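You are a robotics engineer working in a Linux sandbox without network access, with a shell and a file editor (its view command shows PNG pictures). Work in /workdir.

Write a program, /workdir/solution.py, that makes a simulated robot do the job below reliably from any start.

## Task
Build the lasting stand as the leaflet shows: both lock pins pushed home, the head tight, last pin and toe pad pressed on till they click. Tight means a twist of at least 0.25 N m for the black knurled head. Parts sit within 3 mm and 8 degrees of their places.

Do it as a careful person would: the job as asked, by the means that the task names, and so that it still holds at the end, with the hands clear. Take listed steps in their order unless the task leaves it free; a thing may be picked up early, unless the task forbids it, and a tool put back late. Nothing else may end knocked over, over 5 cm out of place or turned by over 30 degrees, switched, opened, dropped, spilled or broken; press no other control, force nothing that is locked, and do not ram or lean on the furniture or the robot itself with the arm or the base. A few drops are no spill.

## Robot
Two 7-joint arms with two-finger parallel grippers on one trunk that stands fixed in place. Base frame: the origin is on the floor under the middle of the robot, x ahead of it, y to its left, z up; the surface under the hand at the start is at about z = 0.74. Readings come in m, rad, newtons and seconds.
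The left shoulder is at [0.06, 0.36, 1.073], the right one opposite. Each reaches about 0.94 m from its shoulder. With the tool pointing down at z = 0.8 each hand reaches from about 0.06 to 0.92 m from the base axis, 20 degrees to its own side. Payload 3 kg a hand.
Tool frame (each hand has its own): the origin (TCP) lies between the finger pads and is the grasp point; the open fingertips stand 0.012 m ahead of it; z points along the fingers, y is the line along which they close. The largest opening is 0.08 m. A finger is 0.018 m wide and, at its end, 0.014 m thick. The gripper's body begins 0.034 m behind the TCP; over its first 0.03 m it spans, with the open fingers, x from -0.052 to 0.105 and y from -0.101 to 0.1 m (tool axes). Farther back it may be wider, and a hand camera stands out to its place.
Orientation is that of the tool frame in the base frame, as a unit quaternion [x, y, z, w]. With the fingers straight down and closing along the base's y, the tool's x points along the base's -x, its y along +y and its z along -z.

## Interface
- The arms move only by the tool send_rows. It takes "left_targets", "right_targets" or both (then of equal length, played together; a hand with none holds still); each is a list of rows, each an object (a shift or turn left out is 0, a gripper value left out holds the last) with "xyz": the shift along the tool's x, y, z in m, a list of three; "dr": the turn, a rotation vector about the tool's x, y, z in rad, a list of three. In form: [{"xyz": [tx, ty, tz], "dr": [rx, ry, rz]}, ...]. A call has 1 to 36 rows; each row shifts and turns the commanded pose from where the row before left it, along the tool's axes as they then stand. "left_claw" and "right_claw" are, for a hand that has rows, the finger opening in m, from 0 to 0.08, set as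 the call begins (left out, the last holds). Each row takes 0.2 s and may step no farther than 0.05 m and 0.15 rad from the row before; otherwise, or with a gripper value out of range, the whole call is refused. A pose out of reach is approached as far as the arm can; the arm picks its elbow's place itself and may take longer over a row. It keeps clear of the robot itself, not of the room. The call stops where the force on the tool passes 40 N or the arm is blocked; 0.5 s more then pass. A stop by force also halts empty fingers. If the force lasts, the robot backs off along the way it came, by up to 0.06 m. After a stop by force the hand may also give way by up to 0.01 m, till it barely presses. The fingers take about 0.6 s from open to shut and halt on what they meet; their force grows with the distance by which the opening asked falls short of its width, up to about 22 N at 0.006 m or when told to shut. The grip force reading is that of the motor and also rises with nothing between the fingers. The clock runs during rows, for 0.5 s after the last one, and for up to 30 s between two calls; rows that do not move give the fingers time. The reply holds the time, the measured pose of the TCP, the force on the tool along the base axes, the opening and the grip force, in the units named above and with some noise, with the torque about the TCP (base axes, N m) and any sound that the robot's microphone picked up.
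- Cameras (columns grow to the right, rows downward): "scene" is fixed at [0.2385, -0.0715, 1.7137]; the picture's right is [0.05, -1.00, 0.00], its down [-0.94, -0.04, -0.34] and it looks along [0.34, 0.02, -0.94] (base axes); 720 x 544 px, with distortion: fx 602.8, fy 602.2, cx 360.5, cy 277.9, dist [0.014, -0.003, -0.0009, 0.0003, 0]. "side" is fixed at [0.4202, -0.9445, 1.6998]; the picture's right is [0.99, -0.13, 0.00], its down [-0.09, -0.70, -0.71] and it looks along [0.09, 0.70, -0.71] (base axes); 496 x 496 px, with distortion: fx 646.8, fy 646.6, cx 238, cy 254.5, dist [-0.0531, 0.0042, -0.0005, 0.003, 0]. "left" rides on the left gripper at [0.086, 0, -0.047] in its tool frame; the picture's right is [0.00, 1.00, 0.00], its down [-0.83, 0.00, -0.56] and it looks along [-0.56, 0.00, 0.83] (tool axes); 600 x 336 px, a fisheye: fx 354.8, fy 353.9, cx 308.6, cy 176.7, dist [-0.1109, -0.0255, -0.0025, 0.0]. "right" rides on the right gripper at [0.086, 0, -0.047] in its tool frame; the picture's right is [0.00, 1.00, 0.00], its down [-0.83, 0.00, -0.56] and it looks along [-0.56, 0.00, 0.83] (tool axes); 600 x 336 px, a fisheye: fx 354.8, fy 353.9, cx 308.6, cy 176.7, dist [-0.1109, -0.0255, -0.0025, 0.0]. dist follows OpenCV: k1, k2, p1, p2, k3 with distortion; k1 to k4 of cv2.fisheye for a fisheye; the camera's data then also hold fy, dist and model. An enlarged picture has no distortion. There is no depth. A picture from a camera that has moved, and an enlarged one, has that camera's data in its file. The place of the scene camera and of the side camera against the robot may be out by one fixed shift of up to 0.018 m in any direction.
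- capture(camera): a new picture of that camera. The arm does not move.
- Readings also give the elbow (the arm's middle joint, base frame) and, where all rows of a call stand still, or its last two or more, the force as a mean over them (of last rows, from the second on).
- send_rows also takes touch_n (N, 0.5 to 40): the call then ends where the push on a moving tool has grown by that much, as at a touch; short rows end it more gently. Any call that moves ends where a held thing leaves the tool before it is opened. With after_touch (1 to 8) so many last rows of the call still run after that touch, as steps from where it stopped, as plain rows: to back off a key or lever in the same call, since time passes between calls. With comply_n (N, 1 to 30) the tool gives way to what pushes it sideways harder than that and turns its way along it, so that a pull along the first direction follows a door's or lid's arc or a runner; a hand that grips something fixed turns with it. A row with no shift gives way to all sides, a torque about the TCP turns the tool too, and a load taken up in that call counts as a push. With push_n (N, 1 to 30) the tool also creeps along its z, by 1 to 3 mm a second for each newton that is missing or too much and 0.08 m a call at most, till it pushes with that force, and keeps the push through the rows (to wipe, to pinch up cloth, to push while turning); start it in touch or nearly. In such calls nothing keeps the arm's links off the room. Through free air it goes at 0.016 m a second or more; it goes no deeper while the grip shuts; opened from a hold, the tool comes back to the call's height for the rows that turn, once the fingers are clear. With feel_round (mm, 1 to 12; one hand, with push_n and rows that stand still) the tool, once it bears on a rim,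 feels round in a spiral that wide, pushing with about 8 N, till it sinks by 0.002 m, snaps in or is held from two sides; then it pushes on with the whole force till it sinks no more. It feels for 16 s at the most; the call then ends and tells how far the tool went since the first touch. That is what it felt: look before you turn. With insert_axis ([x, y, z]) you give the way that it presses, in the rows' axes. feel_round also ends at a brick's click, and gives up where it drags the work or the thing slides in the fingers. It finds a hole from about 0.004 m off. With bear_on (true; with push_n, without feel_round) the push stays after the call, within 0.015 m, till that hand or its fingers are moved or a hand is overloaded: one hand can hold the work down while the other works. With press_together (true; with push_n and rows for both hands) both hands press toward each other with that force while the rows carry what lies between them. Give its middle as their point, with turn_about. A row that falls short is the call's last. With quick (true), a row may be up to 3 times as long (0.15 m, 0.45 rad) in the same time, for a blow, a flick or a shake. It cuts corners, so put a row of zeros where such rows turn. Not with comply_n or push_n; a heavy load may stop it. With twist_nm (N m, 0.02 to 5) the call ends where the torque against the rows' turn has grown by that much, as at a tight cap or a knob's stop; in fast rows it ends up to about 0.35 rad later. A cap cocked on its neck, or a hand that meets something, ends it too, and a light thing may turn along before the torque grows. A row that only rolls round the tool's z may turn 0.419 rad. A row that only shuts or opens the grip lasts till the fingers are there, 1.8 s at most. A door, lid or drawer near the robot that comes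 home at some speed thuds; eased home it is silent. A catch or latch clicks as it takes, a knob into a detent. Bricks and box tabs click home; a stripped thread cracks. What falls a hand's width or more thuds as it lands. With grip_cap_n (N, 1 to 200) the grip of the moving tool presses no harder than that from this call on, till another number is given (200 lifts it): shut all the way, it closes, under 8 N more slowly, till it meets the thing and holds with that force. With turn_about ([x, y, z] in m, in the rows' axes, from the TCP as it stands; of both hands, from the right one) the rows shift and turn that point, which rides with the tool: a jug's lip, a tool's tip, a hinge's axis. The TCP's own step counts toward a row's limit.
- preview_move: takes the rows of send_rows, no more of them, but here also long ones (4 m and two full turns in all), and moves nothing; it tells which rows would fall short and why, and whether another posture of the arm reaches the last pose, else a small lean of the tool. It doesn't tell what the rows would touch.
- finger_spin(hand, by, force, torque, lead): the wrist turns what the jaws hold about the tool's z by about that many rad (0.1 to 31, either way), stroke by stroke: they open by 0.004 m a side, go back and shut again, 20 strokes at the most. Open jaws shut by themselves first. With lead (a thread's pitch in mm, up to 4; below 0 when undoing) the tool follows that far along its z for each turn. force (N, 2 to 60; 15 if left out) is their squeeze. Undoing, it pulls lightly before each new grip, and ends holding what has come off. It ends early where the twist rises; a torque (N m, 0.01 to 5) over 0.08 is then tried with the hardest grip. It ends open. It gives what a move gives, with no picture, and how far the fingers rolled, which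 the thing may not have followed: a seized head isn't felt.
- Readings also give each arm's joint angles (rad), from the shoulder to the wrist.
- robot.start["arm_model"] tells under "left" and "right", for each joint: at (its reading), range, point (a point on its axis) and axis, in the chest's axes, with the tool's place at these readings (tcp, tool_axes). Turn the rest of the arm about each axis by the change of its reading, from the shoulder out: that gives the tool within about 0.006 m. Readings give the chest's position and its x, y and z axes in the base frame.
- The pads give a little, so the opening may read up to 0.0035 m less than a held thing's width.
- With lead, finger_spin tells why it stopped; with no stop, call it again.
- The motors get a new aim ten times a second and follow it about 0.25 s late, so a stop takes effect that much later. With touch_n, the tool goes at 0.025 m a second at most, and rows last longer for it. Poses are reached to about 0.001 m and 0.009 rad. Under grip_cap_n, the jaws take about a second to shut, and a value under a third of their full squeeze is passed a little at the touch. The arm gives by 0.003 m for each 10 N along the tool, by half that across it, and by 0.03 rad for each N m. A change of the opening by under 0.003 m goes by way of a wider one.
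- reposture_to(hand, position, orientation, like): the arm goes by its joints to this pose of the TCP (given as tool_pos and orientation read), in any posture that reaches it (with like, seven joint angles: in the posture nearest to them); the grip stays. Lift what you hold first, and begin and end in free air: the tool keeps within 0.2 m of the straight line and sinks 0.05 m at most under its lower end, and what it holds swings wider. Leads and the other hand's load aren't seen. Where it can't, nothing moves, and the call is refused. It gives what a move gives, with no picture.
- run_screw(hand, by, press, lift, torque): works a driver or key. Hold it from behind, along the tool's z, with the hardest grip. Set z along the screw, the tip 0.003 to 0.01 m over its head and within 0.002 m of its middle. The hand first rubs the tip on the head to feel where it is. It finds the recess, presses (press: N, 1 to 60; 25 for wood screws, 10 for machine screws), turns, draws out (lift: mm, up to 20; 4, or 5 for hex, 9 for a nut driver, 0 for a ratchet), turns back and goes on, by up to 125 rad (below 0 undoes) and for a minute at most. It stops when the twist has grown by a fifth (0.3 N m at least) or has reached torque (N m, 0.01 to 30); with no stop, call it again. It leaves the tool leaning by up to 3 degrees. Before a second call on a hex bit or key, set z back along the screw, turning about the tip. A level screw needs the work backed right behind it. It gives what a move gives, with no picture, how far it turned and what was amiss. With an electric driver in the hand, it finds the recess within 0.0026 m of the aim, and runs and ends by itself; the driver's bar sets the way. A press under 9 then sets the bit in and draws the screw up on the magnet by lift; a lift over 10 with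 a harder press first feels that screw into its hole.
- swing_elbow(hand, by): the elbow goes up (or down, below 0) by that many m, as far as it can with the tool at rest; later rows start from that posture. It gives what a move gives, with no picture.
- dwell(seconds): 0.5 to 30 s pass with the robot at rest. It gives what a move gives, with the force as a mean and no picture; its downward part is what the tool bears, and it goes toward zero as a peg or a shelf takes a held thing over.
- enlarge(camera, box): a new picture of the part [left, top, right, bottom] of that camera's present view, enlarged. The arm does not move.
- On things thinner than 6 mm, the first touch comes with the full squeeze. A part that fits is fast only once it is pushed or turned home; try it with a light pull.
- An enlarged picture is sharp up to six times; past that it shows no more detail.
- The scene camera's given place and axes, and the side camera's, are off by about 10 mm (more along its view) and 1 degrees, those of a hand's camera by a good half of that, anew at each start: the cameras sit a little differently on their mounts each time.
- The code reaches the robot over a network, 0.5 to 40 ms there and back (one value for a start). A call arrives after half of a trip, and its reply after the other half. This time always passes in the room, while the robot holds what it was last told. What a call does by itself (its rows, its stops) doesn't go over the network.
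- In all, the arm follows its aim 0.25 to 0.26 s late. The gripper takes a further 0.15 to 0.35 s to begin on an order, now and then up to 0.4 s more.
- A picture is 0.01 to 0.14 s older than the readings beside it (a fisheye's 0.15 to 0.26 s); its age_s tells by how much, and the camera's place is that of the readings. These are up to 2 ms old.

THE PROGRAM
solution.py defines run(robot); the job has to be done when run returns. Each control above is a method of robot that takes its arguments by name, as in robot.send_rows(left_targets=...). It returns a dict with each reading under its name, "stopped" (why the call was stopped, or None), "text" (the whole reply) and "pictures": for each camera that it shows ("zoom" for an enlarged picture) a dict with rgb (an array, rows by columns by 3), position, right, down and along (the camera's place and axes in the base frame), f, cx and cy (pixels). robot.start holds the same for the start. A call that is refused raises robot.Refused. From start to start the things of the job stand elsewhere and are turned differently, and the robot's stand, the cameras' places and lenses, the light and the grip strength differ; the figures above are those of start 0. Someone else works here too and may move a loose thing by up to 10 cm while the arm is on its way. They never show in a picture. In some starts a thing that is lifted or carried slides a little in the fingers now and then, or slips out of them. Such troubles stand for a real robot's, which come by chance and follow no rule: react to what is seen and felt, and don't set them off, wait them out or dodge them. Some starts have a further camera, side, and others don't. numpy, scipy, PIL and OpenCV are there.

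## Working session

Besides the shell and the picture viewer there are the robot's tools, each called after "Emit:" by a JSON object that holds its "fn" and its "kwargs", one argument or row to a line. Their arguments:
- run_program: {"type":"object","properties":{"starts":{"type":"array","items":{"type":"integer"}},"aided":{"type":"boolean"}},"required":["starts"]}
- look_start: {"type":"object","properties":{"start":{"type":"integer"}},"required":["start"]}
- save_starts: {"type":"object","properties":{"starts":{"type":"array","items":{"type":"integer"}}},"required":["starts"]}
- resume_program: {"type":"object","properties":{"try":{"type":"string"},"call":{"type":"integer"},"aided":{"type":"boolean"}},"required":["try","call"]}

Start 0 reads:
time_s: 0.0
left_tool_pos: [0.5572, 0.161, 1.0187]
left_orientation: [0.0, 1.0, 0.0, 0.0]
left_wrist_force: [0.3, -0.8, -0.6]
left_ft_torque: [0.01, 0.01, 0.0]
left_opening: 0.0796
left_grip_force: 0.1
left_joint angles: [0.267, 0.023, 0.115, 2.183, -0.003, 0.935, 0.384]
left_elbow: [0.1409, 0.3273, 1.3881]
right_tool_pos: [0.5753, -0.2954, 1.0735]
right_orientation: [0.0, 1.0, 0.0, 0.0]
right_wrist_force: [-0.3, 0.7, 0.2]
right_ft_torque: [0.03, 0.0, -0.05]
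right_opening: 0.0798
right_grip_force: 0.1
right_joint angles: [0.084, -0.086, 0.04, 2.162, 0.003, 1.063, 0.122]
right_elbow: [0.1154, -0.3522, 1.3944]
chest position: [-0.0001, 0.0, 1.0729]
chest axes: [[1.0, 0.0004, 0.0], [-0.0004, 1.0, 0.0], [0.0, 0.0, 1.0]]
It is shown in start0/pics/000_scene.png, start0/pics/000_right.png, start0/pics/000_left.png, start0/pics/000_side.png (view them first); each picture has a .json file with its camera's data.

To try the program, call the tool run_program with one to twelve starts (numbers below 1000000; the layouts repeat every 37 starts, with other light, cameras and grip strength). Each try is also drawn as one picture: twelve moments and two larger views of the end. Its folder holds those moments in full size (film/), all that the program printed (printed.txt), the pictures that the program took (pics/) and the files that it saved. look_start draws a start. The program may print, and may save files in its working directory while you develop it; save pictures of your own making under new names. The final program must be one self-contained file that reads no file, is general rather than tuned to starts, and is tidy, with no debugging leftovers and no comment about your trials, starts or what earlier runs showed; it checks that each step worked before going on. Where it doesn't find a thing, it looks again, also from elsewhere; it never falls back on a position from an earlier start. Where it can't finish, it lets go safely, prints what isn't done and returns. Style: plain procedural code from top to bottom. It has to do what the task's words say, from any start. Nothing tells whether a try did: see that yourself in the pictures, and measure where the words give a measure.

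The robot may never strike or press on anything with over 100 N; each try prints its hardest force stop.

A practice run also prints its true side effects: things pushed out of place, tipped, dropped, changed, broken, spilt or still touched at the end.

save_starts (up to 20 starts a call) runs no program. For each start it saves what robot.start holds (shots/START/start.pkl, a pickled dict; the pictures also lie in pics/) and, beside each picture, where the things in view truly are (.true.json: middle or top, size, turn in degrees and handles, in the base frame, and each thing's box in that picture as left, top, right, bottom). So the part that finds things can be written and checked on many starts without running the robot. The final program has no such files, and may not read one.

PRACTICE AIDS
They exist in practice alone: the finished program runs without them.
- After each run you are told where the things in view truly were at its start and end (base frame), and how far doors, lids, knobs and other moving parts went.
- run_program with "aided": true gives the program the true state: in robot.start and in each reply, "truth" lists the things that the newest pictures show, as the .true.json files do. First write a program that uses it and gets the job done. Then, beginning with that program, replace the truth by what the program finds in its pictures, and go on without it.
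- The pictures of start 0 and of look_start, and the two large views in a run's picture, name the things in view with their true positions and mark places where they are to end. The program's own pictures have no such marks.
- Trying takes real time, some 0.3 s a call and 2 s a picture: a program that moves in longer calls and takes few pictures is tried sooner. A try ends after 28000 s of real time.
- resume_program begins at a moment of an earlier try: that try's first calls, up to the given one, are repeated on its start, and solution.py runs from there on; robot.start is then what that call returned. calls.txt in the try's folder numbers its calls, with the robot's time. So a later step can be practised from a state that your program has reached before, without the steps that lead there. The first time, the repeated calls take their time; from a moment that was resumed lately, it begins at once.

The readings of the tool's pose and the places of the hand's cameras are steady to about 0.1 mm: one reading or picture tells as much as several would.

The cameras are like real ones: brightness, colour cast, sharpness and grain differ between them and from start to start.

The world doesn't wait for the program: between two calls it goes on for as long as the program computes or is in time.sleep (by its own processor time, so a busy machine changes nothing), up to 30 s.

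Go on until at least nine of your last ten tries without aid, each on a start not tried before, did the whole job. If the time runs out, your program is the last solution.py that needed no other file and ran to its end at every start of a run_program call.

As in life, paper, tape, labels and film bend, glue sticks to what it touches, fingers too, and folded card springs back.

```bash
cd /workdir; ls -laR . | head -50; cat start0/pics/*.json; nproc; free -g
```

```text
.:
total 16
drwxr-xr-x  4 agent agent 4096 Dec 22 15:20 .
drwxr-xr-x 22 root  root  4096 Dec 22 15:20 ..
drwxr-xr-x  2 agent agent 4096 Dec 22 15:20 pics
drwxr-xr-x  3 agent agent 4096 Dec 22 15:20 start0

./pics:
total 8
drwxr-xr-x 2 agent agent 4096 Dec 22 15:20 .
drwxr-xr-x 4 agent agent 4096 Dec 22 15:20 ..

./start0:
total 12
drwxr-xr-x 3 agent agent 4096 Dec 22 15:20 .
drwxr-xr-x 4 agent agent 4096 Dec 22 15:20 ..
drwxr-xr-x 2 agent agent 4096 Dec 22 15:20 pics

./start0/pics:
total 1404
drwxr-xr-x 2 agent agent   4096 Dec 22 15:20 .
drwxr-xr-x 3 agent agent   4096 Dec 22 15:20 ..
-rw-r--r-- 1 agent agent    270 Jan  1  1970 000_left.json
-rw-r--r-- 1 agent agent 273221 Jan  1  1970 000_left.png
-rw-r--r-- 1 agent agent    270 Jan  1  1970 000_right.json
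-rw-r--r-- 1 agent agent 293649 Jan  1  1970 000_right.png
-rw-r--r-- 1 agent agent    272 Jan  1  1970 000_scene.json
-rw-r--r-- 1 agent agent 489165 Jan  1  1970 000_scene.png
-rw-r--r-- 1 agent agent    274 Jan  1  1970 000_side.json
-rw-r--r-- 1 agent agent 351131 Jan  1  1970 000_side.png
{"position": [0.472, 0.1612, 1.0666], "right": [-0.0015, 1.0, -0.0001], "down": [0.8268, 0.0014, 0.5626], "along": [0.5626, 0.0008, -0.8268], "f": 354.8, "cx": 308.6, "cy": 176.7, "fy": 353.9, "dist": [-0.1109, -0.0255, -0.0025, 0.0], "model": "fisheye", "age_s": 0.192}{"position": [0.4882, -0.2943, 1.12], "right": [-0.0016, 1.0, -0.0001], "down": [0.8269, 0.0014, 0.5624], "along": [0.5624, 0.0008, -0.8269], "f": 354.8, "cx": 308.6, "cy": 176.7, "fy": 353.9, "dist": [-0.1109, -0.0255, -0.0025, 0.0], "model": "fisheye", "age_s": 0.195}{"position": [0.2385, -0.0715, 1.7137], "right": [0.0473, -0.9989, 0.0], "down": [-0.94, -0.0445, -0.3383], "along": [0.3379, 0.016, -0.941], "f": 602.8, "cx": 360.5, "cy": 277.9, "fy": 602.2, "dist": [0.014, -0.003, -0.0009, 0.0003, 0], "model": "radial", "age_s": 0.101}{"position": [0.4202, -0.9445, 1.6998], "right": [0.9918, -0.1274, 0.0], "down": [-0.0902, -0.7023, -0.7062], "along": [0.09, 0.7004, -0.708], "f": 646.8, "cx": 238.0, "cy": 254.5, "fy": 646.6, "dist": [-0.0531, 0.0042, -0.0005, 0.003, 0], "model": "radial", "age_s": 0.083}2
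               total        used        free      shared  buff/cache   available
Mem:               3           0           3           0           0           3
Swap:              0           0           0
```

View /workdir/start0/pics/000_scene.png

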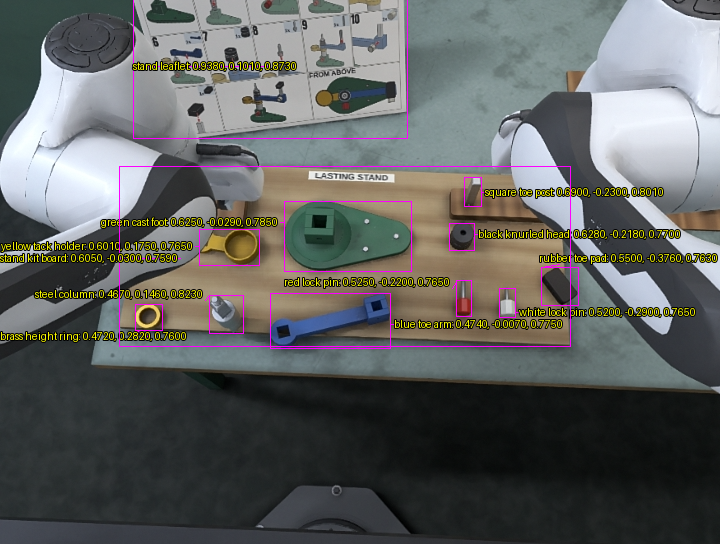

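View /workdir/start0/pics/000_right.png

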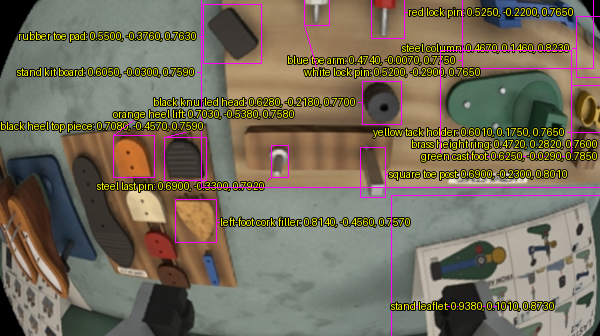

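View /workdir/start0/pics/000_left.png

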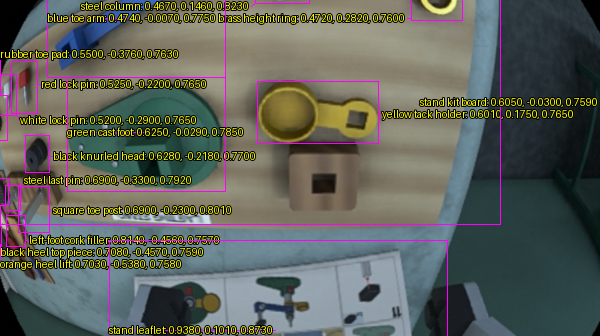

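View /workdir/start0/pics/000_side.png

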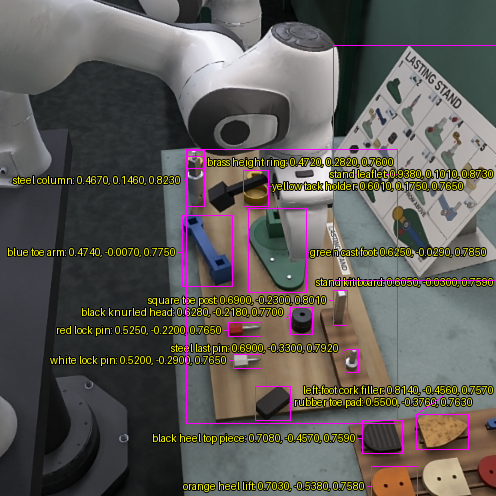

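Emit:
{"fn": "save_starts", "kwargs": {
  "starts": [0,1,2,3,4,5,6,7,8,9,10,11,12,13,14,15,16,17,18,19]
}}

```text
shots/0: start.pkl, pics/000_scene.true.json, pics/000_right.true.json, pics/000_left.true.json, pics/000_side.true.json
shots/1: start.pkl, pics/000_scene.true.json, pics/000_right.true.json, pics/000_left.true.json, pics/000_side.true.json
shots/2: start.pkl, pics/000_scene.true.json, pics/000_right.true.json, pics/000_left.true.json, pics/000_side.true.json
shots/3: start.pkl, pics/000_scene.true.json, pics/000_right.true.json, pics/000_left.true.json, pics/000_side.true.json
shots/4: start.pkl, pics/000_scene.true.json, pics/000_right.true.json, pics/000_left.true.json, pics/000_side.true.json
shots/5: start.pkl, pics/000_scene.true.json, pics/000_right.true.json, pics/000_left.true.json, pics/000_side.true.json
shots/6: start.pkl, pics/000_scene.true.json, pics/000_right.true.json, pics/000_left.true.json, pics/000_side.true.json
shots/7: start.pkl, pics/000_scene.true.json, pics/000_right.true.json, pics/000_left.true.json, pics/000_side.true.json
shots/8: start.pkl, pics/000_scene.true.json, pics/000_right.true.json, pics/000_left.true.json, pics/000_side.true.json
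shots/9: start.pkl, pics/000_scene.true.json, pics/000_right.true.json, pics/000_left.true.json, pics/000_side.true.json
shots/10: start.pkl, pics/000_scene.true.json, pics/000_right.true.json, pics/000_left.true.json, pics/000_side.true.json
shots/11: start.pkl, pics/000_scene.true.json, pics/000_right.true.json, pics/000_left.true.json, pics/000_side.true.json
shots/12: start.pkl, pics/000_scene.true.json, pics/000_right.true.json, pics/000_left.true.json, pics/000_side.true.json
shots/13: start.pkl, pics/000_scene.true.json, pics/000_right.true.json, pics/000_left.true.json, pics/000_side.true.json
shots/14: start.pkl, pics/000_scene.true.json, pics/000_right.true.json, pics/000_left.true.json, pics/000_side.true.json
shots/15: start.pkl, pics/000_scene.true.json, pics/000_right.true.json, pics/000_left.true.json, pics/000_side.true.json
shots/16: start.pkl, pics/000_scene.true.json, pics/000_right.true.json, pics/000_left.true.json, pics/000_side.true.json
shots/17: start.pkl, pics/000_scene.true.json, pics/000_right.true.json, pics/000_left.true.json, pics/000_side.true.json
shots/18: start.pkl, pics/000_scene.true.json, pics/000_right.true.json, pics/000_left.true.json, pics/000_side.true.json
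shots/19: start.pkl, pics/000_scene.true.json, pics/000_right.true.json, pics/000_left.true.json, pics/000_side.true.json
```

```bash
cd /workdir; ls -R shots | head -40; cat shots/0/pics/*scene.true.json
```

```text
shots:
0
1
10
11
12
13
14
15
16
17
18
19
2
3
4
5
6
7
8
9

shots/0:
pics
start.pkl

shots/0/pics:
000_left.json
000_left.png
000_left.true.json
000_right.json
000_right.png
000_right.true.json
000_scene.json
000_scene.png
000_scene.true.json
000_side.json
000_side.png
000_side.true.json

{"time_s": 0.0, "things": [{"name": "steel column", "centre": [0.467, 0.146, 0.823], "size": [0.034, 0.034, 0.138], "yaw": 48.0, "tilt": 0, "foot_top_z": [0.754, 0.892], "box": [209, 295, 243, 333]}, {"name": "red lock pin", "centre": [0.525, -0.22, 0.765], "size": [0.022, 0.022, 0.057], "yaw": -90.0, "tilt": 90, "foot_top_z": [0.754, 0.776], "box": [456, 280, 471, 316]}, {"name": "yellow tack holder", "centre": [0.601, 0.175, 0.765], "size": [0.114, 0.056, 0.022], "yaw": 82.0, "tilt": 0, "foot_top_z": [0.754, 0.776], "box": [199, 229, 259, 265]}, {"name": "brass height ring", "centre": [0.472, 0.282, 0.76], "size": [0.04, 0.04, 0.012], "yaw": -149.0, "tilt": 0, "foot_top_z": [0.754, 0.766], "box": [135, 304, 162, 330]}, {"name": "blue toe arm", "centre": [0.474, -0.007, 0.775], "size": [0.188, 0.042, 0.042], "yaw": -74.0, "tilt": 0, "foot_top_z": [0.754, 0.796], "box": [270, 293, 390, 348]}, {"name": "square toe post", "centre": [0.69, -0.23, 0.801], "size": [0.014, 0.014, 0.095], "yaw": -90.0, "tilt": 0, "foot_top_z": [0.754, 0.849], "box": [464, 177, 481, 206]}, {"name": "white lock pin", "centre": [0.52, -0.29, 0.765], "size": [0.022, 0.022, 0.047], "yaw": -90.0, "tilt": 90, "foot_top_z": [0.754, 0.776], "box": [499, 288, 515, 317]}, {"name": "black knurled head", "centre":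 [0.628, -0.218, 0.77], "size": [0.038, 0.038, 0.032], "yaw": -131.0, "tilt": 0, "foot_top_z": [0.754, 0.786], "box": [449, 223, 474, 250]}, {"name": "steel last pin", "centre": [0.69, -0.33, 0.792], "size": [0.02, 0.02, 0.054], "yaw": -90.0, "tilt": 0, "foot_top_z": [0.765, 0.819]}, {"name": "rubber toe pad", "centre": [0.55, -0.376, 0.763], "size": [0.03, 0.056, 0.018], "yaw": 124.0, "tilt": 0, "foot_top_z": [0.754, 0.772], "box": [541, 267, 578, 305]}, {"name": "green cast foot", "centre": [0.625, -0.029, 0.785], "size": [0.212, 0.124, 0.062], "yaw": -90.0, "tilt": 0, "foot_top_z": [0.754, 0.816], "box": [284, 201, 411, 271]}, {"name": "stand kit board", "centre": [0.605, -0.03, 0.759], "size": [0.72, 0.3, 0.039], "yaw": -90.0, "tilt": 0, "foot_top_z": [0.74, 0.779], "box": [119, 166, 570, 346]}, {"name": "black heel top piece", "centre": [0.708, -0.457, 0.759], "size": [0.055, 0.05, 0.01], "yaw": 0.0, "tilt": 0, "foot_top_z": [0.754, 0.763]}, {"name": "orange heel lift", "centre": [0.703, -0.538, 0.758], "size": [0.059, 0.055, 0.009], "yaw": 0.0, "tilt": 0, "foot_top_z": [0.754, 0.763]}, {"name": "left-foot cork filler", "centre": [0.814, -0.456, 0.757], "size": [0.077, 0.056, 0.006], "yaw": 0.0, "tilt": 0, "foot_top_z": [0.754, 0.76]}, {"name": "stand leaflet", "centre": [0.938, 0.101, 0.873], "size": [0.42, 0.193, 0.265], "yaw": -79.0, "tilt": 0, "foot_top_z": [0.74, 1.005], "box": [133, -3, 407, 138]}]}
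```

```bash
cd /workdir; cat > /tmp/a.py <<'E'
import pickle,json,glob
s=pickle.load(open('shots/0/start.pkl','rb'))
for k,v in s.items():
    if k=='pictures':
        for c,p in v.items(): print(c,{a:(b if a!='rgb' else b.shape) for a,b in p.items()})
    else: print(k,v)
E
python3 /tmp/a.py; python3 -V; pip list 2>/dev/null
cat > /tmp/m.py <<'E'
from PIL import Image
W=Image.new('RGB',(720*3,544*3))
for i in range(9):
    W.paste(Image.open(f'shots/{i}/pics/000_scene.png').resize((720,544)),(720*(i%3),544*(i//3)))
W.save('/tmp/m.png')
E
python3 /tmp/m.py
```

```text
stopped None
text time_s: 0.0
left_tool_pos: [0.5572, 0.161, 1.0187]
left_orientation: [0.0, 1.0, 0.0, 0.0]
left_wrist_force: [0.3, -0.8, -0.6]
left_ft_torque: [0.01, 0.01, 0.0]
left_opening: 0.0796
left_grip_force: 0.1
left_joint angles: [0.267, 0.023, 0.115, 2.183, -0.003, 0.935, 0.384]
left_elbow: [0.1409, 0.3273, 1.3881]
right_tool_pos: [0.5753, -0.2954, 1.0735]
right_orientation: [0.0, 1.0, 0.0, 0.0]
right_wrist_force: [-0.3, 0.7, 0.2]
right_ft_torque: [0.03, 0.0, -0.05]
right_opening: 0.0798
right_grip_force: 0.1
right_joint angles: [0.084, -0.086, 0.04, 2.162, 0.003, 1.063, 0.122]
right_elbow: [0.1154, -0.3522, 1.3944]
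chest position: [-0.0001, 0.0, 1.0729]
chest axes: [[1.0, 0.0004, 0.0], [-0.0004, 1.0, 0.0], [0.0, 0.0, 1.0]]
time_s 0.0
left_tool_pos [0.5572, 0.161, 1.0187]
left_orientation [0.0, 1.0, 0.0, 0.0]
left_wrist_force [0.3, -0.8, -0.6]
left_ft_torque [0.01, 0.01, 0.0]
left_opening 0.0796
left_grip_force 0.1
left_joint angles [0.267, 0.023, 0.115, 2.183, -0.003, 0.935, 0.384]
left_elbow [0.1409, 0.3273, 1.3881]
right_tool_pos [0.5753, -0.2954, 1.0735]
right_orientation [0.0, 1.0, 0.0, 0.0]
right_wrist_force [-0.3, 0.7, 0.2]
right_ft_torque [0.03, 0.0, -0.05]
right_opening 0.0798
right_grip_force 0.1
right_joint angles [0.084, -0.086, 0.04, 2.162, 0.003, 1.063, 0.122]
right_elbow [0.1154, -0.3522, 1.3944]
chest position [-0.0001, 0.0, 1.0729]
chest axes [[1.0, 0.0004, 0.0], [-0.0004, 1.0, 0.0], [0.0, 0.0, 1.0]]
scene {'position': array([ 0.2385, -0.0715,  1.7137]), 'right': array([ 0.0473, -0.9989,  0.    ]), 'down': array([-0.94  , -0.0445, -0.3383]), 'along': array([ 0.3379,  0.016 , -0.941 ]), 'f': 602.8, 'cx': 360.5, 'cy': 277.9, 'fy': 602.2, 'dist': array([ 0.014 , -0.003 , -0.0009,  0.0003,  0.    ]), 'model': 'radial', 'age_s': 0.101, 'rgb': (544, 720, 3)}
right {'position': array([ 0.4882, -0.2943,  1.12  ]), 'right': array([-1.6e-03,  1.0e+00, -1.0e-04]), 'down': array([0.8269, 0.0014, 0.5624]), 'along': array([ 5.624e-01,  8.000e-04, -8.269e-01]), 'f': 354.8, 'cx': 308.6, 'cy': 176.7, 'fy': 353.9, 'dist': array([-0.1109, -0.0255, -0.0025,  0.    ]), 'model': 'fisheye', 'age_s': 0.195, 'rgb': (336, 600, 3)}
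left {'position': array([0.472 , 0.1612, 1.0666]), 'right': array([-1.5e-03,  1.0e+00, -1.0e-04]), 'down': array([0.8268, 0.0014, 0.5626]), 'along': array([ 5.626e-01,  8.000e-04, -8.268e-01]), 'f': 354.8, 'cx': 308.6, 'cy': 176.7, 'fy': 353.9, 'dist': array([-0.1109, -0.0255, -0.0025,  0.    ]), 'model': 'fisheye', 'age_s': 0.192, 'rgb': (336, 600, 3)}
side {'position': array([ 0.4202, -0.9445,  1.6998]), 'right': array([ 0.9918, -0.1274,  0.    ]), 'down': array([-0.0902, -0.7023, -0.7062]), 'along': array([ 0.09  ,  0.7004, -0.708 ]), 'f': 646.8, 'cx': 238.0, 'cy': 254.5, 'fy': 646.6, 'dist': array([-0.0531,  0.0042, -0.0005,  0.003 ,  0.    ]), 'model': 'radial', 'age_s': 0.083, 'rgb': (496, 496, 3)}
arm_model {'left': {'at': [0.26634, 0.02321, 0.11484, 2.18271, -0.00332, 0.93585, 0.38362], 'range': [[-2.86234, 2.86234], [-1.72788, 1.72788], [-2.86234, 2.86234], [0.10472, 3.03687], [-2.86234, 2.86234], [-0.57596, 3.12414], [-3.64774, 2.07694]], 'point': [[0.06, 0.36, 0.0], [0.06, 0.36, 0.0], [0.0671, 0.3581, 0.3159], [0.1436, 0.3274, 0.314], [0.4759, 0.1937, 0.1527], [0.4759, 0.1937, 0.1527], [0.5575, 0.1608, 0.0457]], 'axis': [[0.0, 0.0, -1.0], [0.2632, 0.9647, 0.0], [-0.0223, 0.0061, -0.9997], [0.3721, 0.9282, -0.0027], [-0.7468, 0.301, 0.5931], [0.3739, 0.9275, 0.0], [-0.0001, 0.0, 1.0]], 'slides': [False, False, False, False, False, False, False], 'tcp': [0.5575, 0.1608, -0.0543], 'tool_axes': [[-1.0, -0.0004, -0.0001], [-0.0004, 1.0, 0.0], [0.0001, 0.0, -1.0]]}, 'right': {'at': [0.08378, -0.08482, 0.03997, 2.16281, 0.00384, 1.0636, 0.1213], 'range': [[-2.86234, 2.86234], [-1.72788, 1.72788], [-2.86234, 2.86234], [0.10472, 3.03687], [-2.86234, 2.86234], [-0.57596, 3.12414], [-3.64774, 2.07694]], 'point': [[0.06, -0.36, 0.0], [0.06, -0.36, 0.0], [0.0333, -0.3622,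 0.3149], [0.1149, -0.3521, 0.3218], [0.4878, -0.3062, 0.2075], [0.4878, -0.3062, 0.2075], [0.5752, -0.2955, 0.1005]], 'axis': [[0.0, 0.0, 1.0], [-0.0836, 0.9965, 0.0], [-0.0845, -0.0071, 0.9964], [-0.1232, 0.9924, -0.0034], [0.8677, 0.1061, -0.4857], [-0.1214, 0.9926, 0.0], [0.0001, 0.0, -1.0]], 'slides': [False, False, False, False, False, False, False], 'tcp': [0.5752, -0.2955, 0.0005], 'tool_axes': [[-1.0, -0.0003, -0.0001], [-0.0003, 1.0, 0.0], [0.0001, 0.0, -1.0]]}}
Python 3.13.15
```

View /tmp/m.png

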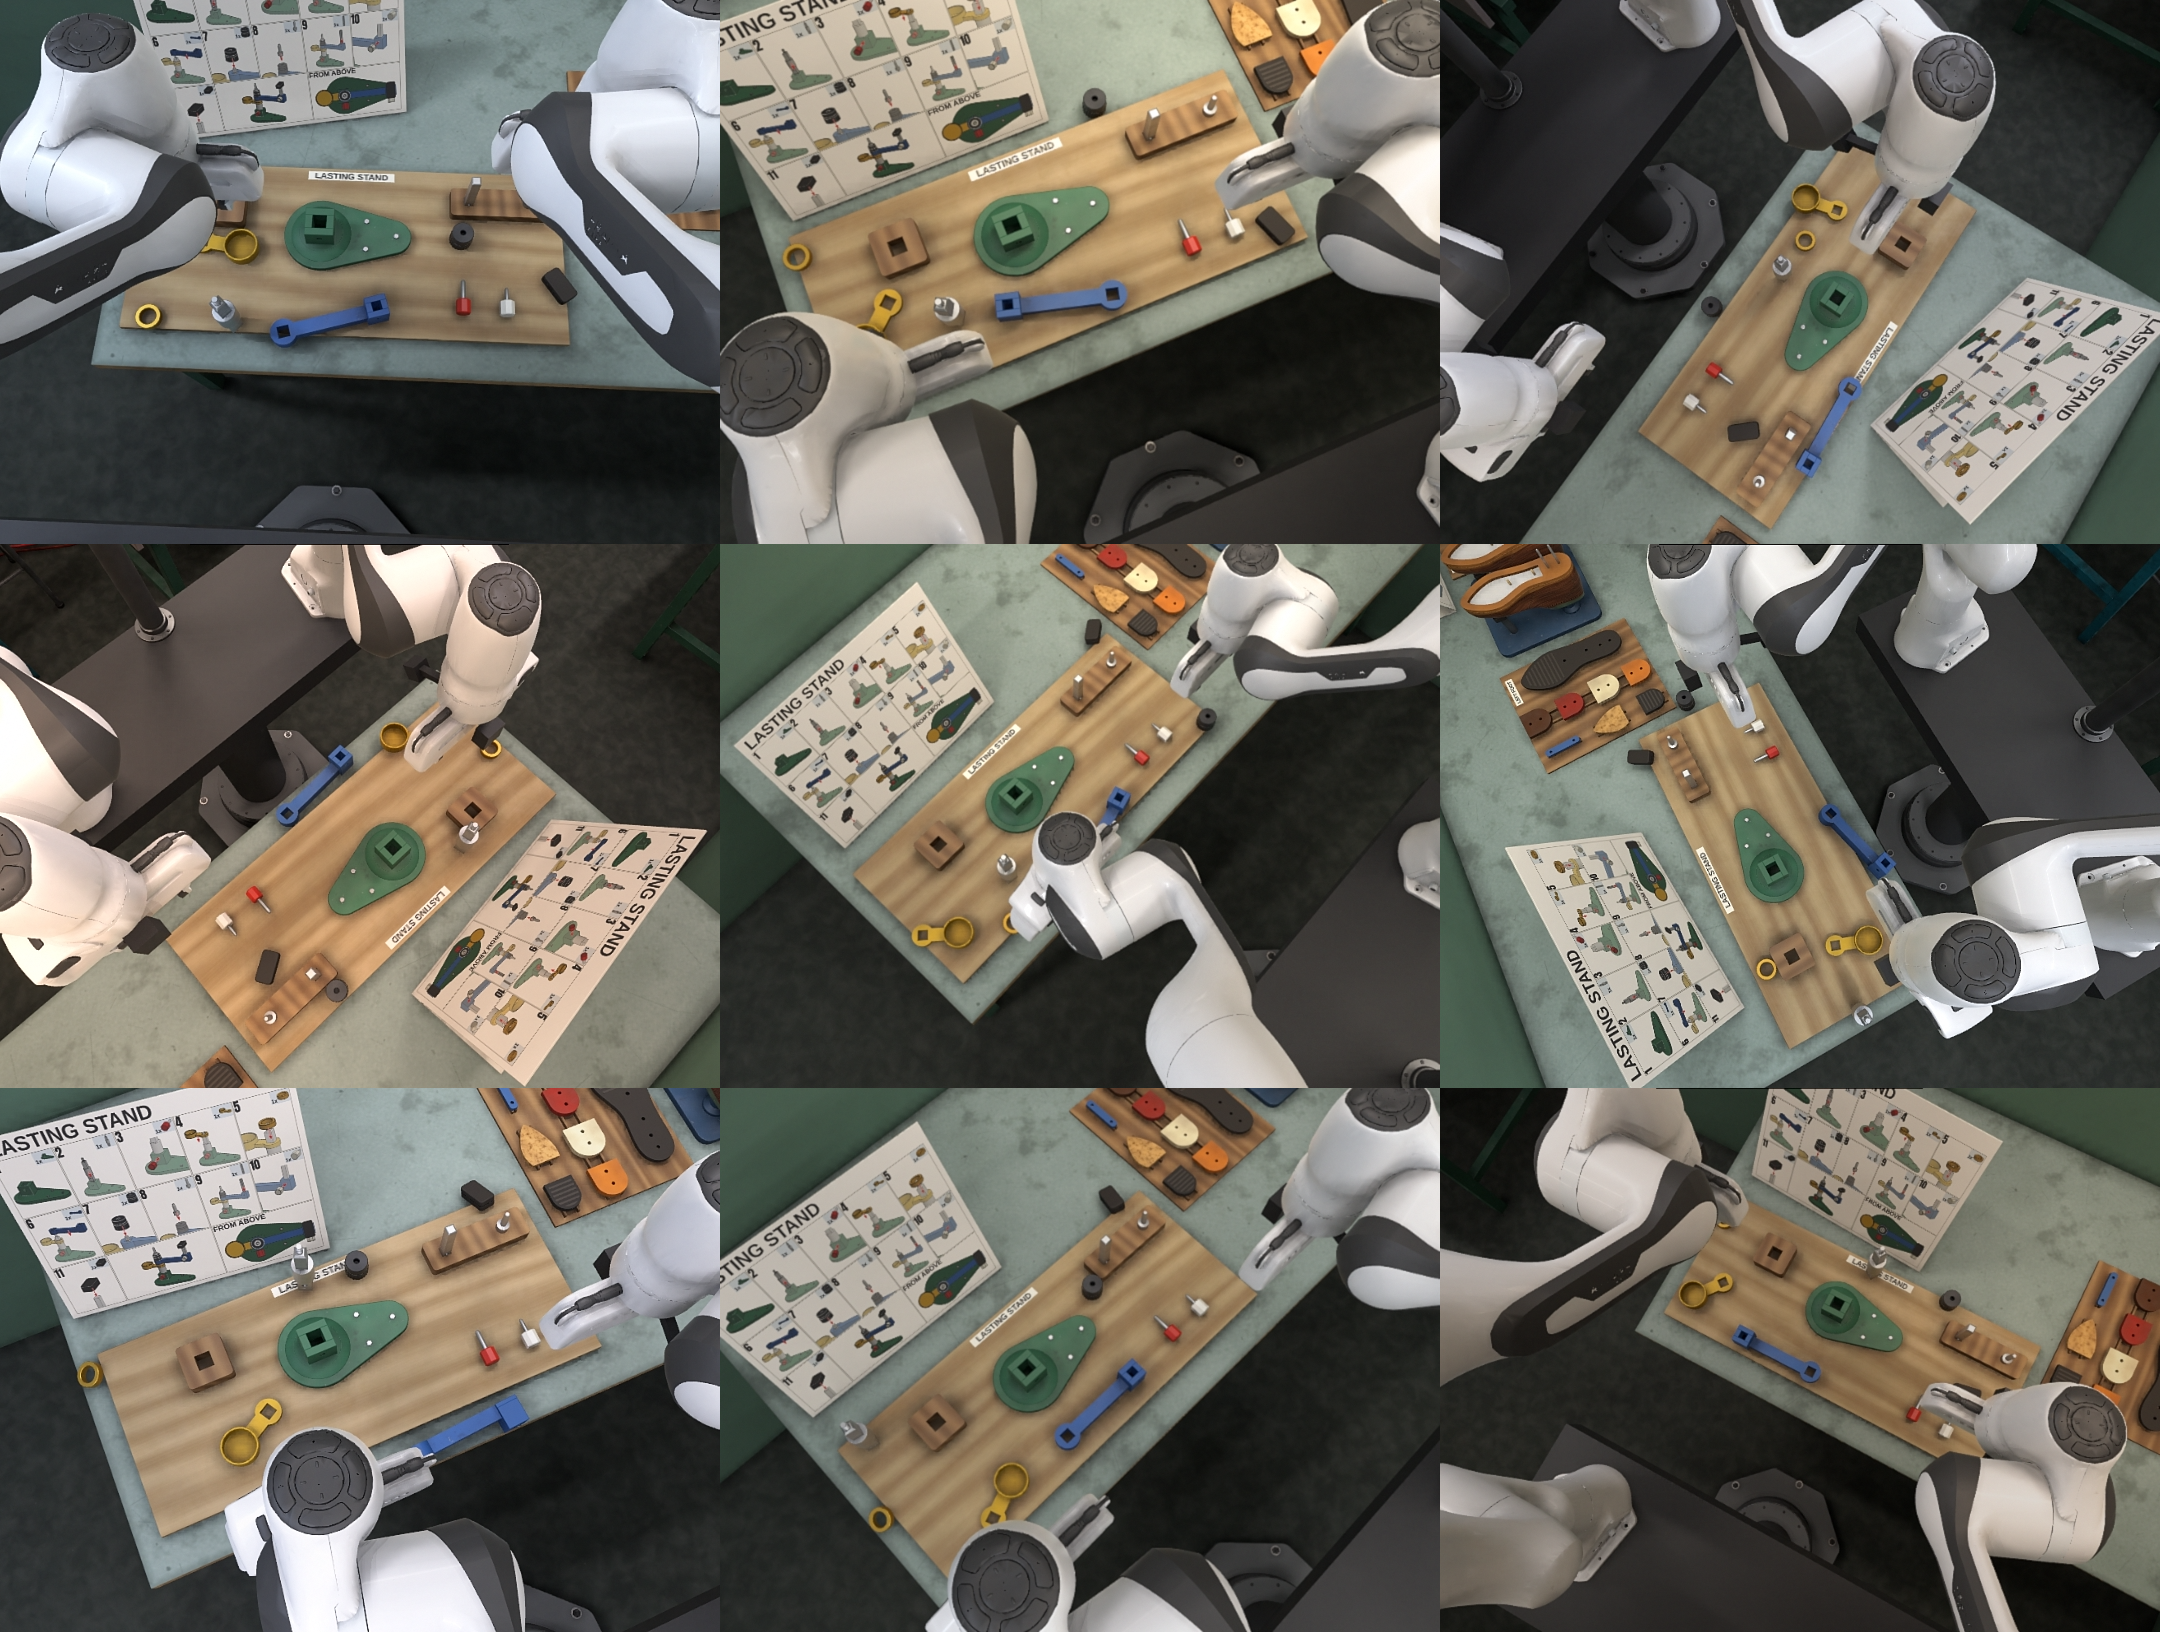

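Emit:
{"fn": "save_starts", "kwargs": {
  "starts": [20,21,22,23,24,25,26,27,28,29,30,31,32,33,34,35,36,37,38,39]
}}

```text
shots/20: start.pkl, pics/000_scene.true.json, pics/000_right.true.json, pics/000_left.true.json, pics/000_side.true.json
shots/21: start.pkl, pics/000_scene.true.json, pics/000_right.true.json, pics/000_left.true.json, pics/000_side.true.json
shots/22: start.pkl, pics/000_scene.true.json, pics/000_right.true.json, pics/000_left.true.json, pics/000_side.true.json
shots/23: start.pkl, pics/000_scene.true.json, pics/000_right.true.json, pics/000_left.true.json, pics/000_side.true.json
shots/24: start.pkl, pics/000_scene.true.json, pics/000_right.true.json, pics/000_left.true.json, pics/000_side.true.json
shots/25: start.pkl, pics/000_scene.true.json, pics/000_right.true.json, pics/000_left.true.json, pics/000_side.true.json
shots/26: start.pkl, pics/000_scene.true.json, pics/000_right.true.json, pics/000_left.true.json, pics/000_side.true.json
shots/27: start.pkl, pics/000_scene.true.json, pics/000_right.true.json, pics/000_left.true.json, pics/000_side.true.json
shots/28: start.pkl, pics/000_scene.true.json, pics/000_right.true.json, pics/000_left.true.json, pics/000_side.true.json
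shots/29: start.pkl, pics/000_scene.true.json, pics/000_right.true.json, pics/000_left.true.json, pics/000_side.true.json
shots/30: start.pkl, pics/000_scene.true.json, pics/000_right.true.json, pics/000_left.true.json, pics/000_side.true.json
shots/31: start.pkl, pics/000_scene.true.json, pics/000_right.true.json, pics/000_left.true.json, pics/000_side.true.json
shots/32: start.pkl, pics/000_scene.true.json, pics/000_right.true.json, pics/000_left.true.json, pics/000_side.true.json
shots/33: start.pkl, pics/000_scene.true.json, pics/000_right.true.json, pics/000_left.true.json, pics/000_side.true.json
shots/34: start.pkl, pics/000_scene.true.json, pics/000_right.true.json, pics/000_left.true.json, pics/000_side.true.json
shots/35: start.pkl, pics/000_scene.true.json, pics/000_right.true.json, pics/000_left.true.json, pics/000_side.true.json
shots/36: start.pkl, pics/000_scene.true.json, pics/000_right.true.json, pics/000_left.true.json, pics/000_side.true.json
shots/37: start.pkl, pics/000_scene.true.json, pics/000_right.true.json, pics/000_left.true.json, pics/000_side.true.json
shots/38: start.pkl, pics/000_scene.true.json, pics/000_right.true.json, pics/000_left.true.json, pics/000_side.true.json
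shots/39: start.pkl, pics/000_scene.true.json, pics/000_right.true.json, pics/000_left.true.json, pics/000_side.true.json
```

```bash
cd /workdir; mkdir -p dev; cat > dev/truth.py <<'E'
import pickle,json,glob
import numpy as np
def things(i):
    T={}
    for f in glob.glob(f'/workdir/shots/{i}/pics/*.true.json'):
        for t in json.load(open(f))['things']: T[t['name']]=t
    return T
if __name__=='__main__':
    A=[things(i) for i in range(40)]
    names=sorted(set(n for T in A for n in T))
    print(names)
    for n in ['stand kit board','green cast foot','steel column','blue toe arm','yellow tack holder']:
        print(n)
        for i,T in enumerate(A):
            if n in T:
                t=T[n]; print(i,t['centre'],t['size'] if i==0 else '',t['yaw'],t['tilt'],t['foot_top_z'],{k:v for k,v in t.items() if k not in('name','centre','size','yaw','tilt','foot_top_z','box')} or '')
E
python3 dev/truth.py
cat > solution.py <<'E'
from PIL import Image
def run(robot):
    for i,b in enumerate([[0,0,340,240],[0,20,130,130],[80,10,210,120],[160,0,310,110],[10,110,140,240],[90,80,220,190],[180,60,330,190],[60,140,240,240]]):
        r=robot.enlarge(camera='scene',box=b)
        print(r['text'],{k:v for k,v in r['pictures']['zoom'].items() if k!='rgb'},r['pictures']['zoom']['rgb'].shape)
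E
```

```text
['black heel top piece', 'black knurled head', 'blue toe arm', 'brass height ring', 'cream heel lift', 'green cast foot', 'left-foot cork filler', 'left-foot parts board', 'orange heel lift', 'red lock pin', 'rubber toe pad', 'square toe post', 'stand kit board', 'stand leaflet', 'steel column', 'steel last pin', 'white lock pin', 'yellow tack holder']
stand kit board
0 [0.605, -0.03, 0.759] [0.72, 0.3, 0.039] -90.0 0 [0.74, 0.779] 
1 [0.605, 0.07, 0.759]  -90.0 0 [0.74, 0.779] 
2 [0.655, -0.03, 0.759]  -90.0 0 [0.74, 0.779] 
3 [0.555, -0.03, 0.759]  -90.0 0 [0.74, 0.779] 
4 [0.705, 0.07, 0.759]  -90.0 0 [0.74, 0.779] 
5 [0.605, -0.08, 0.759]  -90.0 0 [0.74, 0.779] 
6 [0.705, 0.12, 0.759]  -90.0 0 [0.74, 0.779] 
7 [0.705, 0.02, 0.759]  -90.0 0 [0.74, 0.779] 
8 [0.605, 0.07, 0.759]  -90.0 0 [0.74, 0.779] 
9 [0.605, 0.02, 0.759]  -90.0 0 [0.74, 0.779] 
10 [0.705, 0.07, 0.759]  -90.0 0 [0.74, 0.779] 
11 [0.705, 0.07, 0.759]  -90.0 0 [0.74, 0.779] 
12 [0.555, 0.07, 0.759]  -90.0 0 [0.74, 0.779] 
13 [0.655, 0.07, 0.759]  -90.0 0 [0.74, 0.779] 
15 [0.555, 0.12, 0.759]  -90.0 0 [0.74, 0.779] 
16 [0.555, -0.03, 0.759]  -90.0 0 [0.74, 0.779] 
17 [0.655, 0.12, 0.759]  -90.0 0 [0.74, 0.779] 
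18 [0.605, 0.02, 0.759]  -90.0 0 [0.74, 0.779] 
19 [0.605, -0.03, 0.759]  -90.0 0 [0.74, 0.779] 
20 [0.605, 0.12, 0.759]  -90.0 0 [0.74, 0.779] 
21 [0.605, 0.12, 0.759]  -90.0 0 [0.74, 0.779] 
22 [0.755, 0.02, 0.759]  -90.0 0 [0.74, 0.779] 
23 [0.605, 0.02, 0.759]  -90.0 0 [0.74, 0.779] 
24 [0.605, 0.02, 0.759]  -90.0 0 [0.74, 0.779] 
25 [0.705, 0.07, 0.759]  -90.0 0 [0.74, 0.779] 
26 [0.705, -0.03, 0.759]  -90.0 0 [0.74, 0.779] 
27 [0.705, -0.08, 0.759]  -90.0 0 [0.74, 0.779] 
28 [0.705, -0.03, 0.759]  -90.0 0 [0.74, 0.779] 
29 [0.755, -0.03, 0.759]  -90.0 0 [0.74, 0.779] 
30 [0.605, -0.03, 0.759]  -90.0 0 [0.74, 0.779] 
31 [0.605, 0.07, 0.759]  -90.0 0 [0.74, 0.779] 
32 [0.705, 0.07, 0.759]  -90.0 0 [0.74, 0.779] 
33 [0.555, -0.03, 0.759]  -90.0 0 [0.74, 0.779] 
34 [0.755, 0.07, 0.759]  -90.0 0 [0.74, 0.779] 
35 [0.655, 0.12, 0.759]  -90.0 0 [0.74, 0.779] 
36 [0.605, -0.03, 0.759]  -90.0 0 [0.74, 0.779] 
37 [0.605, -0.03, 0.759]  -90.0 0 [0.74, 0.779] 
38 [0.605, 0.07, 0.759]  -90.0 0 [0.74, 0.779] 
39 [0.655, -0.03, 0.759]  -90.0 0 [0.74, 0.779] 
green cast foot
0 [0.625, -0.029, 0.785] [0.212, 0.124, 0.062] -90.0 0 [0.754, 0.816] 
1 [0.625, 0.071, 0.785]  -90.0 0 [0.754, 0.816] 
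2 [0.675, -0.029, 0.785]  -90.0 0 [0.754, 0.816] 
3 [0.575, -0.029, 0.785]  -90.0 0 [0.754, 0.816] 
4 [0.725, 0.071, 0.785]  -90.0 0 [0.754, 0.816] 
5 [0.625, -0.079, 0.785]  -90.0 0 [0.754, 0.816] 
6 [0.725, 0.121, 0.785]  -90.0 0 [0.754, 0.816] 
8 [0.625, 0.071, 0.785]  -90.0 0 [0.754, 0.816] 
9 [0.625, 0.021, 0.785]  -90.0 0 [0.754, 0.816] 
10 [0.725, 0.071, 0.785]  -90.0 0 [0.754, 0.816] 
11 [0.725, 0.071, 0.785]  -90.0 0 [0.754, 0.816] 
12 [0.575, 0.071, 0.785]  -90.0 0 [0.754, 0.816] 
13 [0.675, 0.071, 0.785]  -90.0 0 [0.754, 0.816] 
14 [0.625, 0.121, 0.785]  -90.0 0 [0.754, 0.816] 
15 [0.575, 0.121, 0.785]  -90.0 0 [0.754, 0.816] 
16 [0.575, -0.029, 0.785]  -90.0 0 [0.754, 0.816] 
17 [0.675, 0.121, 0.785]  -90.0 0 [0.754, 0.816] 
18 [0.625, 0.021, 0.785]  -90.0 0 [0.754, 0.816] 
19 [0.625, -0.029, 0.785]  -90.0 0 [0.754, 0.816] 
20 [0.625, 0.121, 0.785]  -90.0 0 [0.754, 0.816] 
21 [0.625, 0.121, 0.785]  -90.0 0 [0.754, 0.816] 
22 [0.775, 0.021, 0.785]  -90.0 0 [0.754, 0.816] 
23 [0.625, 0.021, 0.785]  -90.0 0 [0.754, 0.816] 
24 [0.625, 0.021, 0.785]  -90.0 0 [0.754, 0.816] 
25 [0.725, 0.071, 0.785]  -90.0 0 [0.754, 0.816] 
26 [0.725, -0.029, 0.785]  -90.0 0 [0.754, 0.816] 
27 [0.725, -0.079, 0.785]  -90.0 0 [0.754, 0.816] 
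28 [0.725, -0.029, 0.785]  -90.0 0 [0.754, 0.816] 
29 [0.775, -0.029, 0.785]  -90.0 0 [0.754, 0.816] 
31 [0.625, 0.071, 0.785]  -90.0 0 [0.754, 0.816] 
32 [0.725, 0.071, 0.785]  -90.0 0 [0.754, 0.816] 
33 [0.575, -0.029, 0.785]  -90.0 0 [0.754, 0.816] 
34 [0.775, 0.071, 0.785]  -90.0 0 [0.754, 0.816] 
35 [0.675, 0.121, 0.785]  -90.0 0 [0.754, 0.816] 
36 [0.625, -0.029, 0.785]  -90.0 0 [0.754, 0.816] 
37 [0.625, -0.029, 0.785]  -90.0 0 [0.754, 0.816] 
38 [0.625, 0.071, 0.785]  -90.0 0 [0.754, 0.816] 
39 [0.675, -0.029, 0.785]  -90.0 0 [0.754, 0.816] 
steel column
0 [0.467, 0.146, 0.823] [0.034, 0.034, 0.138] 48.0 0 [0.754, 0.892] 
1 [0.543, 0.239, 0.823]  -29.0 0 [0.754, 0.892] 
2 [0.561, 0.004, 0.823]  -6.0 0 [0.754, 0.892] 
3 [0.652, 0.122, 0.823]  -78.0 0 [0.754, 0.892] 
4 [0.633, 0.23, 0.823]  -98.0 0 [0.754, 0.892] 
5 [0.603, 0.279, 0.823]  94.0 0 [0.754, 0.892] 
6 [0.833, 0.141, 0.823]  66.0 0 [0.754, 0.892] 
7 [0.825, 0.33, 0.823]  -11.0 0 [0.754, 0.892] 
8 [0.734, 0.084, 0.823]  146.0 0 [0.754, 0.892] 
9 [0.418, 0.173, 0.809]  -62.0 0 [0.74, 0.878] 
10 [0.557, 0.314, 0.823]  -89.0 0 [0.754, 0.892] 
11 [0.82, 0.083, 0.823]  78.0 0 [0.754, 0.892] 
12 [0.679, 0.418, 0.823]  170.0 0 [0.754, 0.892] 
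13 [0.554, 0.282, 0.823]  84.0 0 [0.754, 0.892] 
14 [0.734, 0.174, 0.823]  120.0 0 [0.754, 0.892] 
15 [0.542, 0.477, 0.823]  -38.0 0 [0.754, 0.892] 
16 [0.577, 0.119, 0.823]  -101.0 0 [0.754, 0.892] 
17 [0.696, 0.381, 0.823]  125.0 0 [0.754, 0.892] 
18 [0.742, -0.098, 0.823]  -26.0 0 [0.754, 0.892] 
19 [0.654, 0.316, 0.823]  168.0 0 [0.754, 0.892] 
20 [0.644, 0.449, 0.823]  46.0 0 [0.754, 0.892] 
21 [0.738, 0.262, 0.823]  175.0 0 [0.754, 0.892] 
22 [0.77, 0.319, 0.823]  -78.0 0 [0.754, 0.892] 
23 [0.657, 0.181, 0.823]  20.0 0 [0.754, 0.892] 
24 [0.547, 0.25, 0.823]  -26.0 0 [0.754, 0.892] 
25 [0.638, 0.211, 0.823]  -7.0 0 [0.754, 0.892] 
26 [0.583, 0.302, 0.823]  -108.0 0 [0.754, 0.892] 
27 [0.573, 0.084, 0.823]  -134.0 0 [0.754, 0.892] 
28 [0.645, 0.126, 0.823]  131.0 0 [0.754, 0.892] 
29 [0.666, 0.15, 0.823]  -102.0 0 [0.754, 0.892] 
30 [0.717, 0.273, 0.823]  -77.0 0 [0.754, 0.892] 
31 [0.694, 0.342, 0.823]  -89.0 0 [0.754, 0.892] 
32 [0.831, 0.406, 0.823]  145.0 0 [0.754, 0.892] 
33 [0.476, 0.109, 0.823]  89.0 0 [0.754, 0.892] 
34 [0.647, 0.274, 0.823]  144.0 0 [0.754, 0.892] 
35 [0.787, 0.437, 0.823]  -177.0 0 [0.754, 0.892] 
36 [0.596, 0.143, 0.823]  85.0 0 [0.754, 0.892] 
37 [0.467, 0.146, 0.823]  48.0 0 [0.754, 0.892] 
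38 [0.543, 0.239, 0.823]  -29.0 0 [0.754, 0.892] 
39 [0.561, 0.004, 0.823]  -6.0 0 [0.754, 0.892] 
blue toe arm
0 [0.474, -0.007, 0.775] [0.188, 0.042, 0.042] -74.0 0 [0.754, 0.796] 
1 [0.504, 0.089, 0.775]  74.0 0 [0.754, 0.796] 
2 [0.791, -0.179, 0.775]  -87.0 0 [0.754, 0.796] 
3 [0.374, -0.002, 0.761]  94.0 0 [0.74, 0.782] 
4 [0.561, 0.057, 0.775]  -76.0 0 [0.754, 0.796] 
5 [0.444, -0.017, 0.773]  106.0 17 [0.739, 0.806] 
6 [0.511, 0.017, 0.759]  -86.0 90 [0.736, 0.782] 
7 [0.603, 0.017, 0.775]  -90.0 0 [0.754, 0.796] 
8 [0.486, 0.174, 0.775]  90.0 0 [0.754, 0.796] 
9 [0.472, 0.026, 0.775]  110.0 0 [0.754, 0.796] 
10 [0.56, 0.158, 0.775]  68.0 0 [0.754, 0.796] 
11 [0.555, 0.193, 0.775]  -89.0 0 [0.754, 0.796] 
12 [0.453, 0.067, 0.775]  -90.0 0 [0.754, 0.796] 
13 [0.777, 0.008, 0.775]  -93.0 0 [0.754, 0.796] 
14 [0.749, -0.029, 0.775]  -89.0 0 [0.754, 0.796] 
15 [0.445, 0.233, 0.775]  -91.0 0 [0.754, 0.796] 
16 [0.412, 0.05, 0.775]  103.0 0 [0.754, 0.796] 
17 [0.514, 0.062, 0.775]  -57.0 0 [0.754, 0.796] 
18 [0.503, 0.017, 0.775]  -90.0 0 [0.754, 0.796] 
19 [0.503, -0.033, 0.775]  -90.0 0 [0.754, 0.796] 
20 [0.48, 0.22, 0.775]  -88.0 0 [0.754, 0.796] 
21 [0.503, 0.131, 0.775]  76.0 0 [0.754, 0.796] 
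22 [0.611, 0.074, 0.775]  84.0 0 [0.754, 0.796] 
23 [0.475, 0.084, 0.775]  -63.0 0 [0.754, 0.796] 
24 [0.424, 0.109, 0.761]  95.0 0 [0.74, 0.782] 
25 [0.603, 0.067, 0.775]  -90.0 0 [0.754, 0.796] 
26 [0.533, 0.059, 0.767]  -91.0 25 [0.738, 0.796] 
27 [0.83, 0.012, 0.775]  -85.0 0 [0.754, 0.796] 
28 [0.522, 0.06, 0.761]  -94.0 0 [0.74, 0.782] 
29 [0.653, -0.033, 0.775]  -90.0 0 [0.754, 0.796] 
30 [0.503, -0.033, 0.775]  -90.0 0 [0.754, 0.796] 
31 [0.431, -0.044, 0.767]  -94.0 26 [0.738, 0.796] 
32 [0.603, 0.067, 0.775]  -90.0 0 [0.754, 0.796] 
33 [0.418, 0.051, 0.775]  89.0 0 [0.754, 0.796] 
34 [0.619, 0.092, 0.775]  58.0 0 [0.754, 0.796] 
35 [0.507, 0.127, 0.776]  121.0 14 [0.739, 0.813] 
36 [0.503, -0.033, 0.775]  -90.0 0 [0.754, 0.796] 
37 [0.474, -0.007, 0.775]  -74.0 0 [0.754, 0.796] 
38 [0.504, 0.089, 0.775]  74.0 0 [0.754, 0.796] 
39 [0.79, -0.179, 0.775]  -87.0 0 [0.754, 0.796] 
yellow tack holder
0 [0.601, 0.175, 0.765] [0.114, 0.056, 0.022] 82.0 0 [0.754, 0.776] 
1 [0.576, 0.35, 0.765]  -47.0 0 [0.754, 0.776] 
2 [0.539, 0.162, 0.765]  14.0 0 [0.754, 0.776] 
3 [0.425, 0.206, 0.765]  50.0 0 [0.754, 0.776] 
4 [0.644, 0.393, 0.765]  46.0 0 [0.754, 0.776] 
5 [0.549, 0.164, 0.765]  -19.0 0 [0.754, 0.776] 
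6 [0.644, 0.303, 0.765]  -60.0 0 [0.754, 0.776] 
7 [0.603, 0.232, 0.765]  111.0 0 [0.754, 0.776] 
8 [0.54, 0.371, 0.765]  -37.0 0 [0.754, 0.776] 
9 [0.635, 0.343, 0.765]  125.0 0 [0.754, 0.776] 
10 [0.63, 0.342, 0.765]  -90.0 0 [0.754, 0.776] 
11 [0.668, 0.338, 0.765]  13.0 0 [0.754, 0.776] 
12 [0.402, 0.377, 0.765]  -35.0 16 [0.737, 0.792] 
13 [0.478, 0.189, 0.751]  88.0 0 [0.74, 0.762] 
14 [0.572, 0.473, 0.765]  -9.0 0 [0.754, 0.776] 
15 [0.39, 0.409, 0.761]  118.0 16 [0.736, 0.786] 
16 [0.48, 0.235, 0.765]  35.0 0 [0.754, 0.776] 
17 [0.594, 0.441, 0.765]  11.0 0 [0.754, 0.776] 
18 [0.444, 0.211, 0.762]  117.0 18 [0.735, 0.789] 
19 [0.497, 0.14, 0.765]  -85.0 0 [0.754, 0.776] 
20 [0.512, 0.44, 0.765]  4.0 0 [0.754, 0.776] 
21 [0.547, 0.382, 0.765]  35.0 0 [0.754, 0.776] 
22 [0.649, 0.306, 0.765]  111.0 0 [0.754, 0.776] 
23 [0.467, 0.294, 0.765]  135.0 0 [0.754, 0.776] 
24 [0.552, 0.369, 0.765]  -15.0 0 [0.754, 0.776] 
25 [0.634, 0.395, 0.765]  -153.0 0 [0.754, 0.776] 
26 [0.69, 0.305, 0.765]  112.0 0 [0.754, 0.776] 
27 [0.635, 0.234, 0.765]  37.0 0 [0.754, 0.776] 
28 [0.667, 0.321, 0.765]  170.0 0 [0.754, 0.776] 
29 [0.621, 0.248, 0.765]  87.0 0 [0.754, 0.776] 
30 [0.582, 0.205, 0.765]  53.0 0 [0.754, 0.776] 
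31 [0.454, 0.312, 0.765]  175.0 0 [0.754, 0.776] 
32 [0.566, 0.332, 0.765]  -18.0 0 [0.754, 0.776] 
33 [0.492, 0.257, 0.765]  -166.0 0 [0.754, 0.776] 
34 [0.84, 0.396, 0.765]  80.0 0 [0.754, 0.776] 
35 [0.518, 0.445, 0.765]  38.0 0 [0.754, 0.776] 
36 [0.537, 0.291, 0.765]  112.0 0 [0.754, 0.776] 
37 [0.601, 0.175, 0.765]  82.0 0 [0.754, 0.776] 
38 [0.576, 0.35, 0.765]  -47.0 0 [0.754, 0.776] 
39 [0.539, 0.162, 0.765]  14.0 0 [0.754, 0.776] 
```

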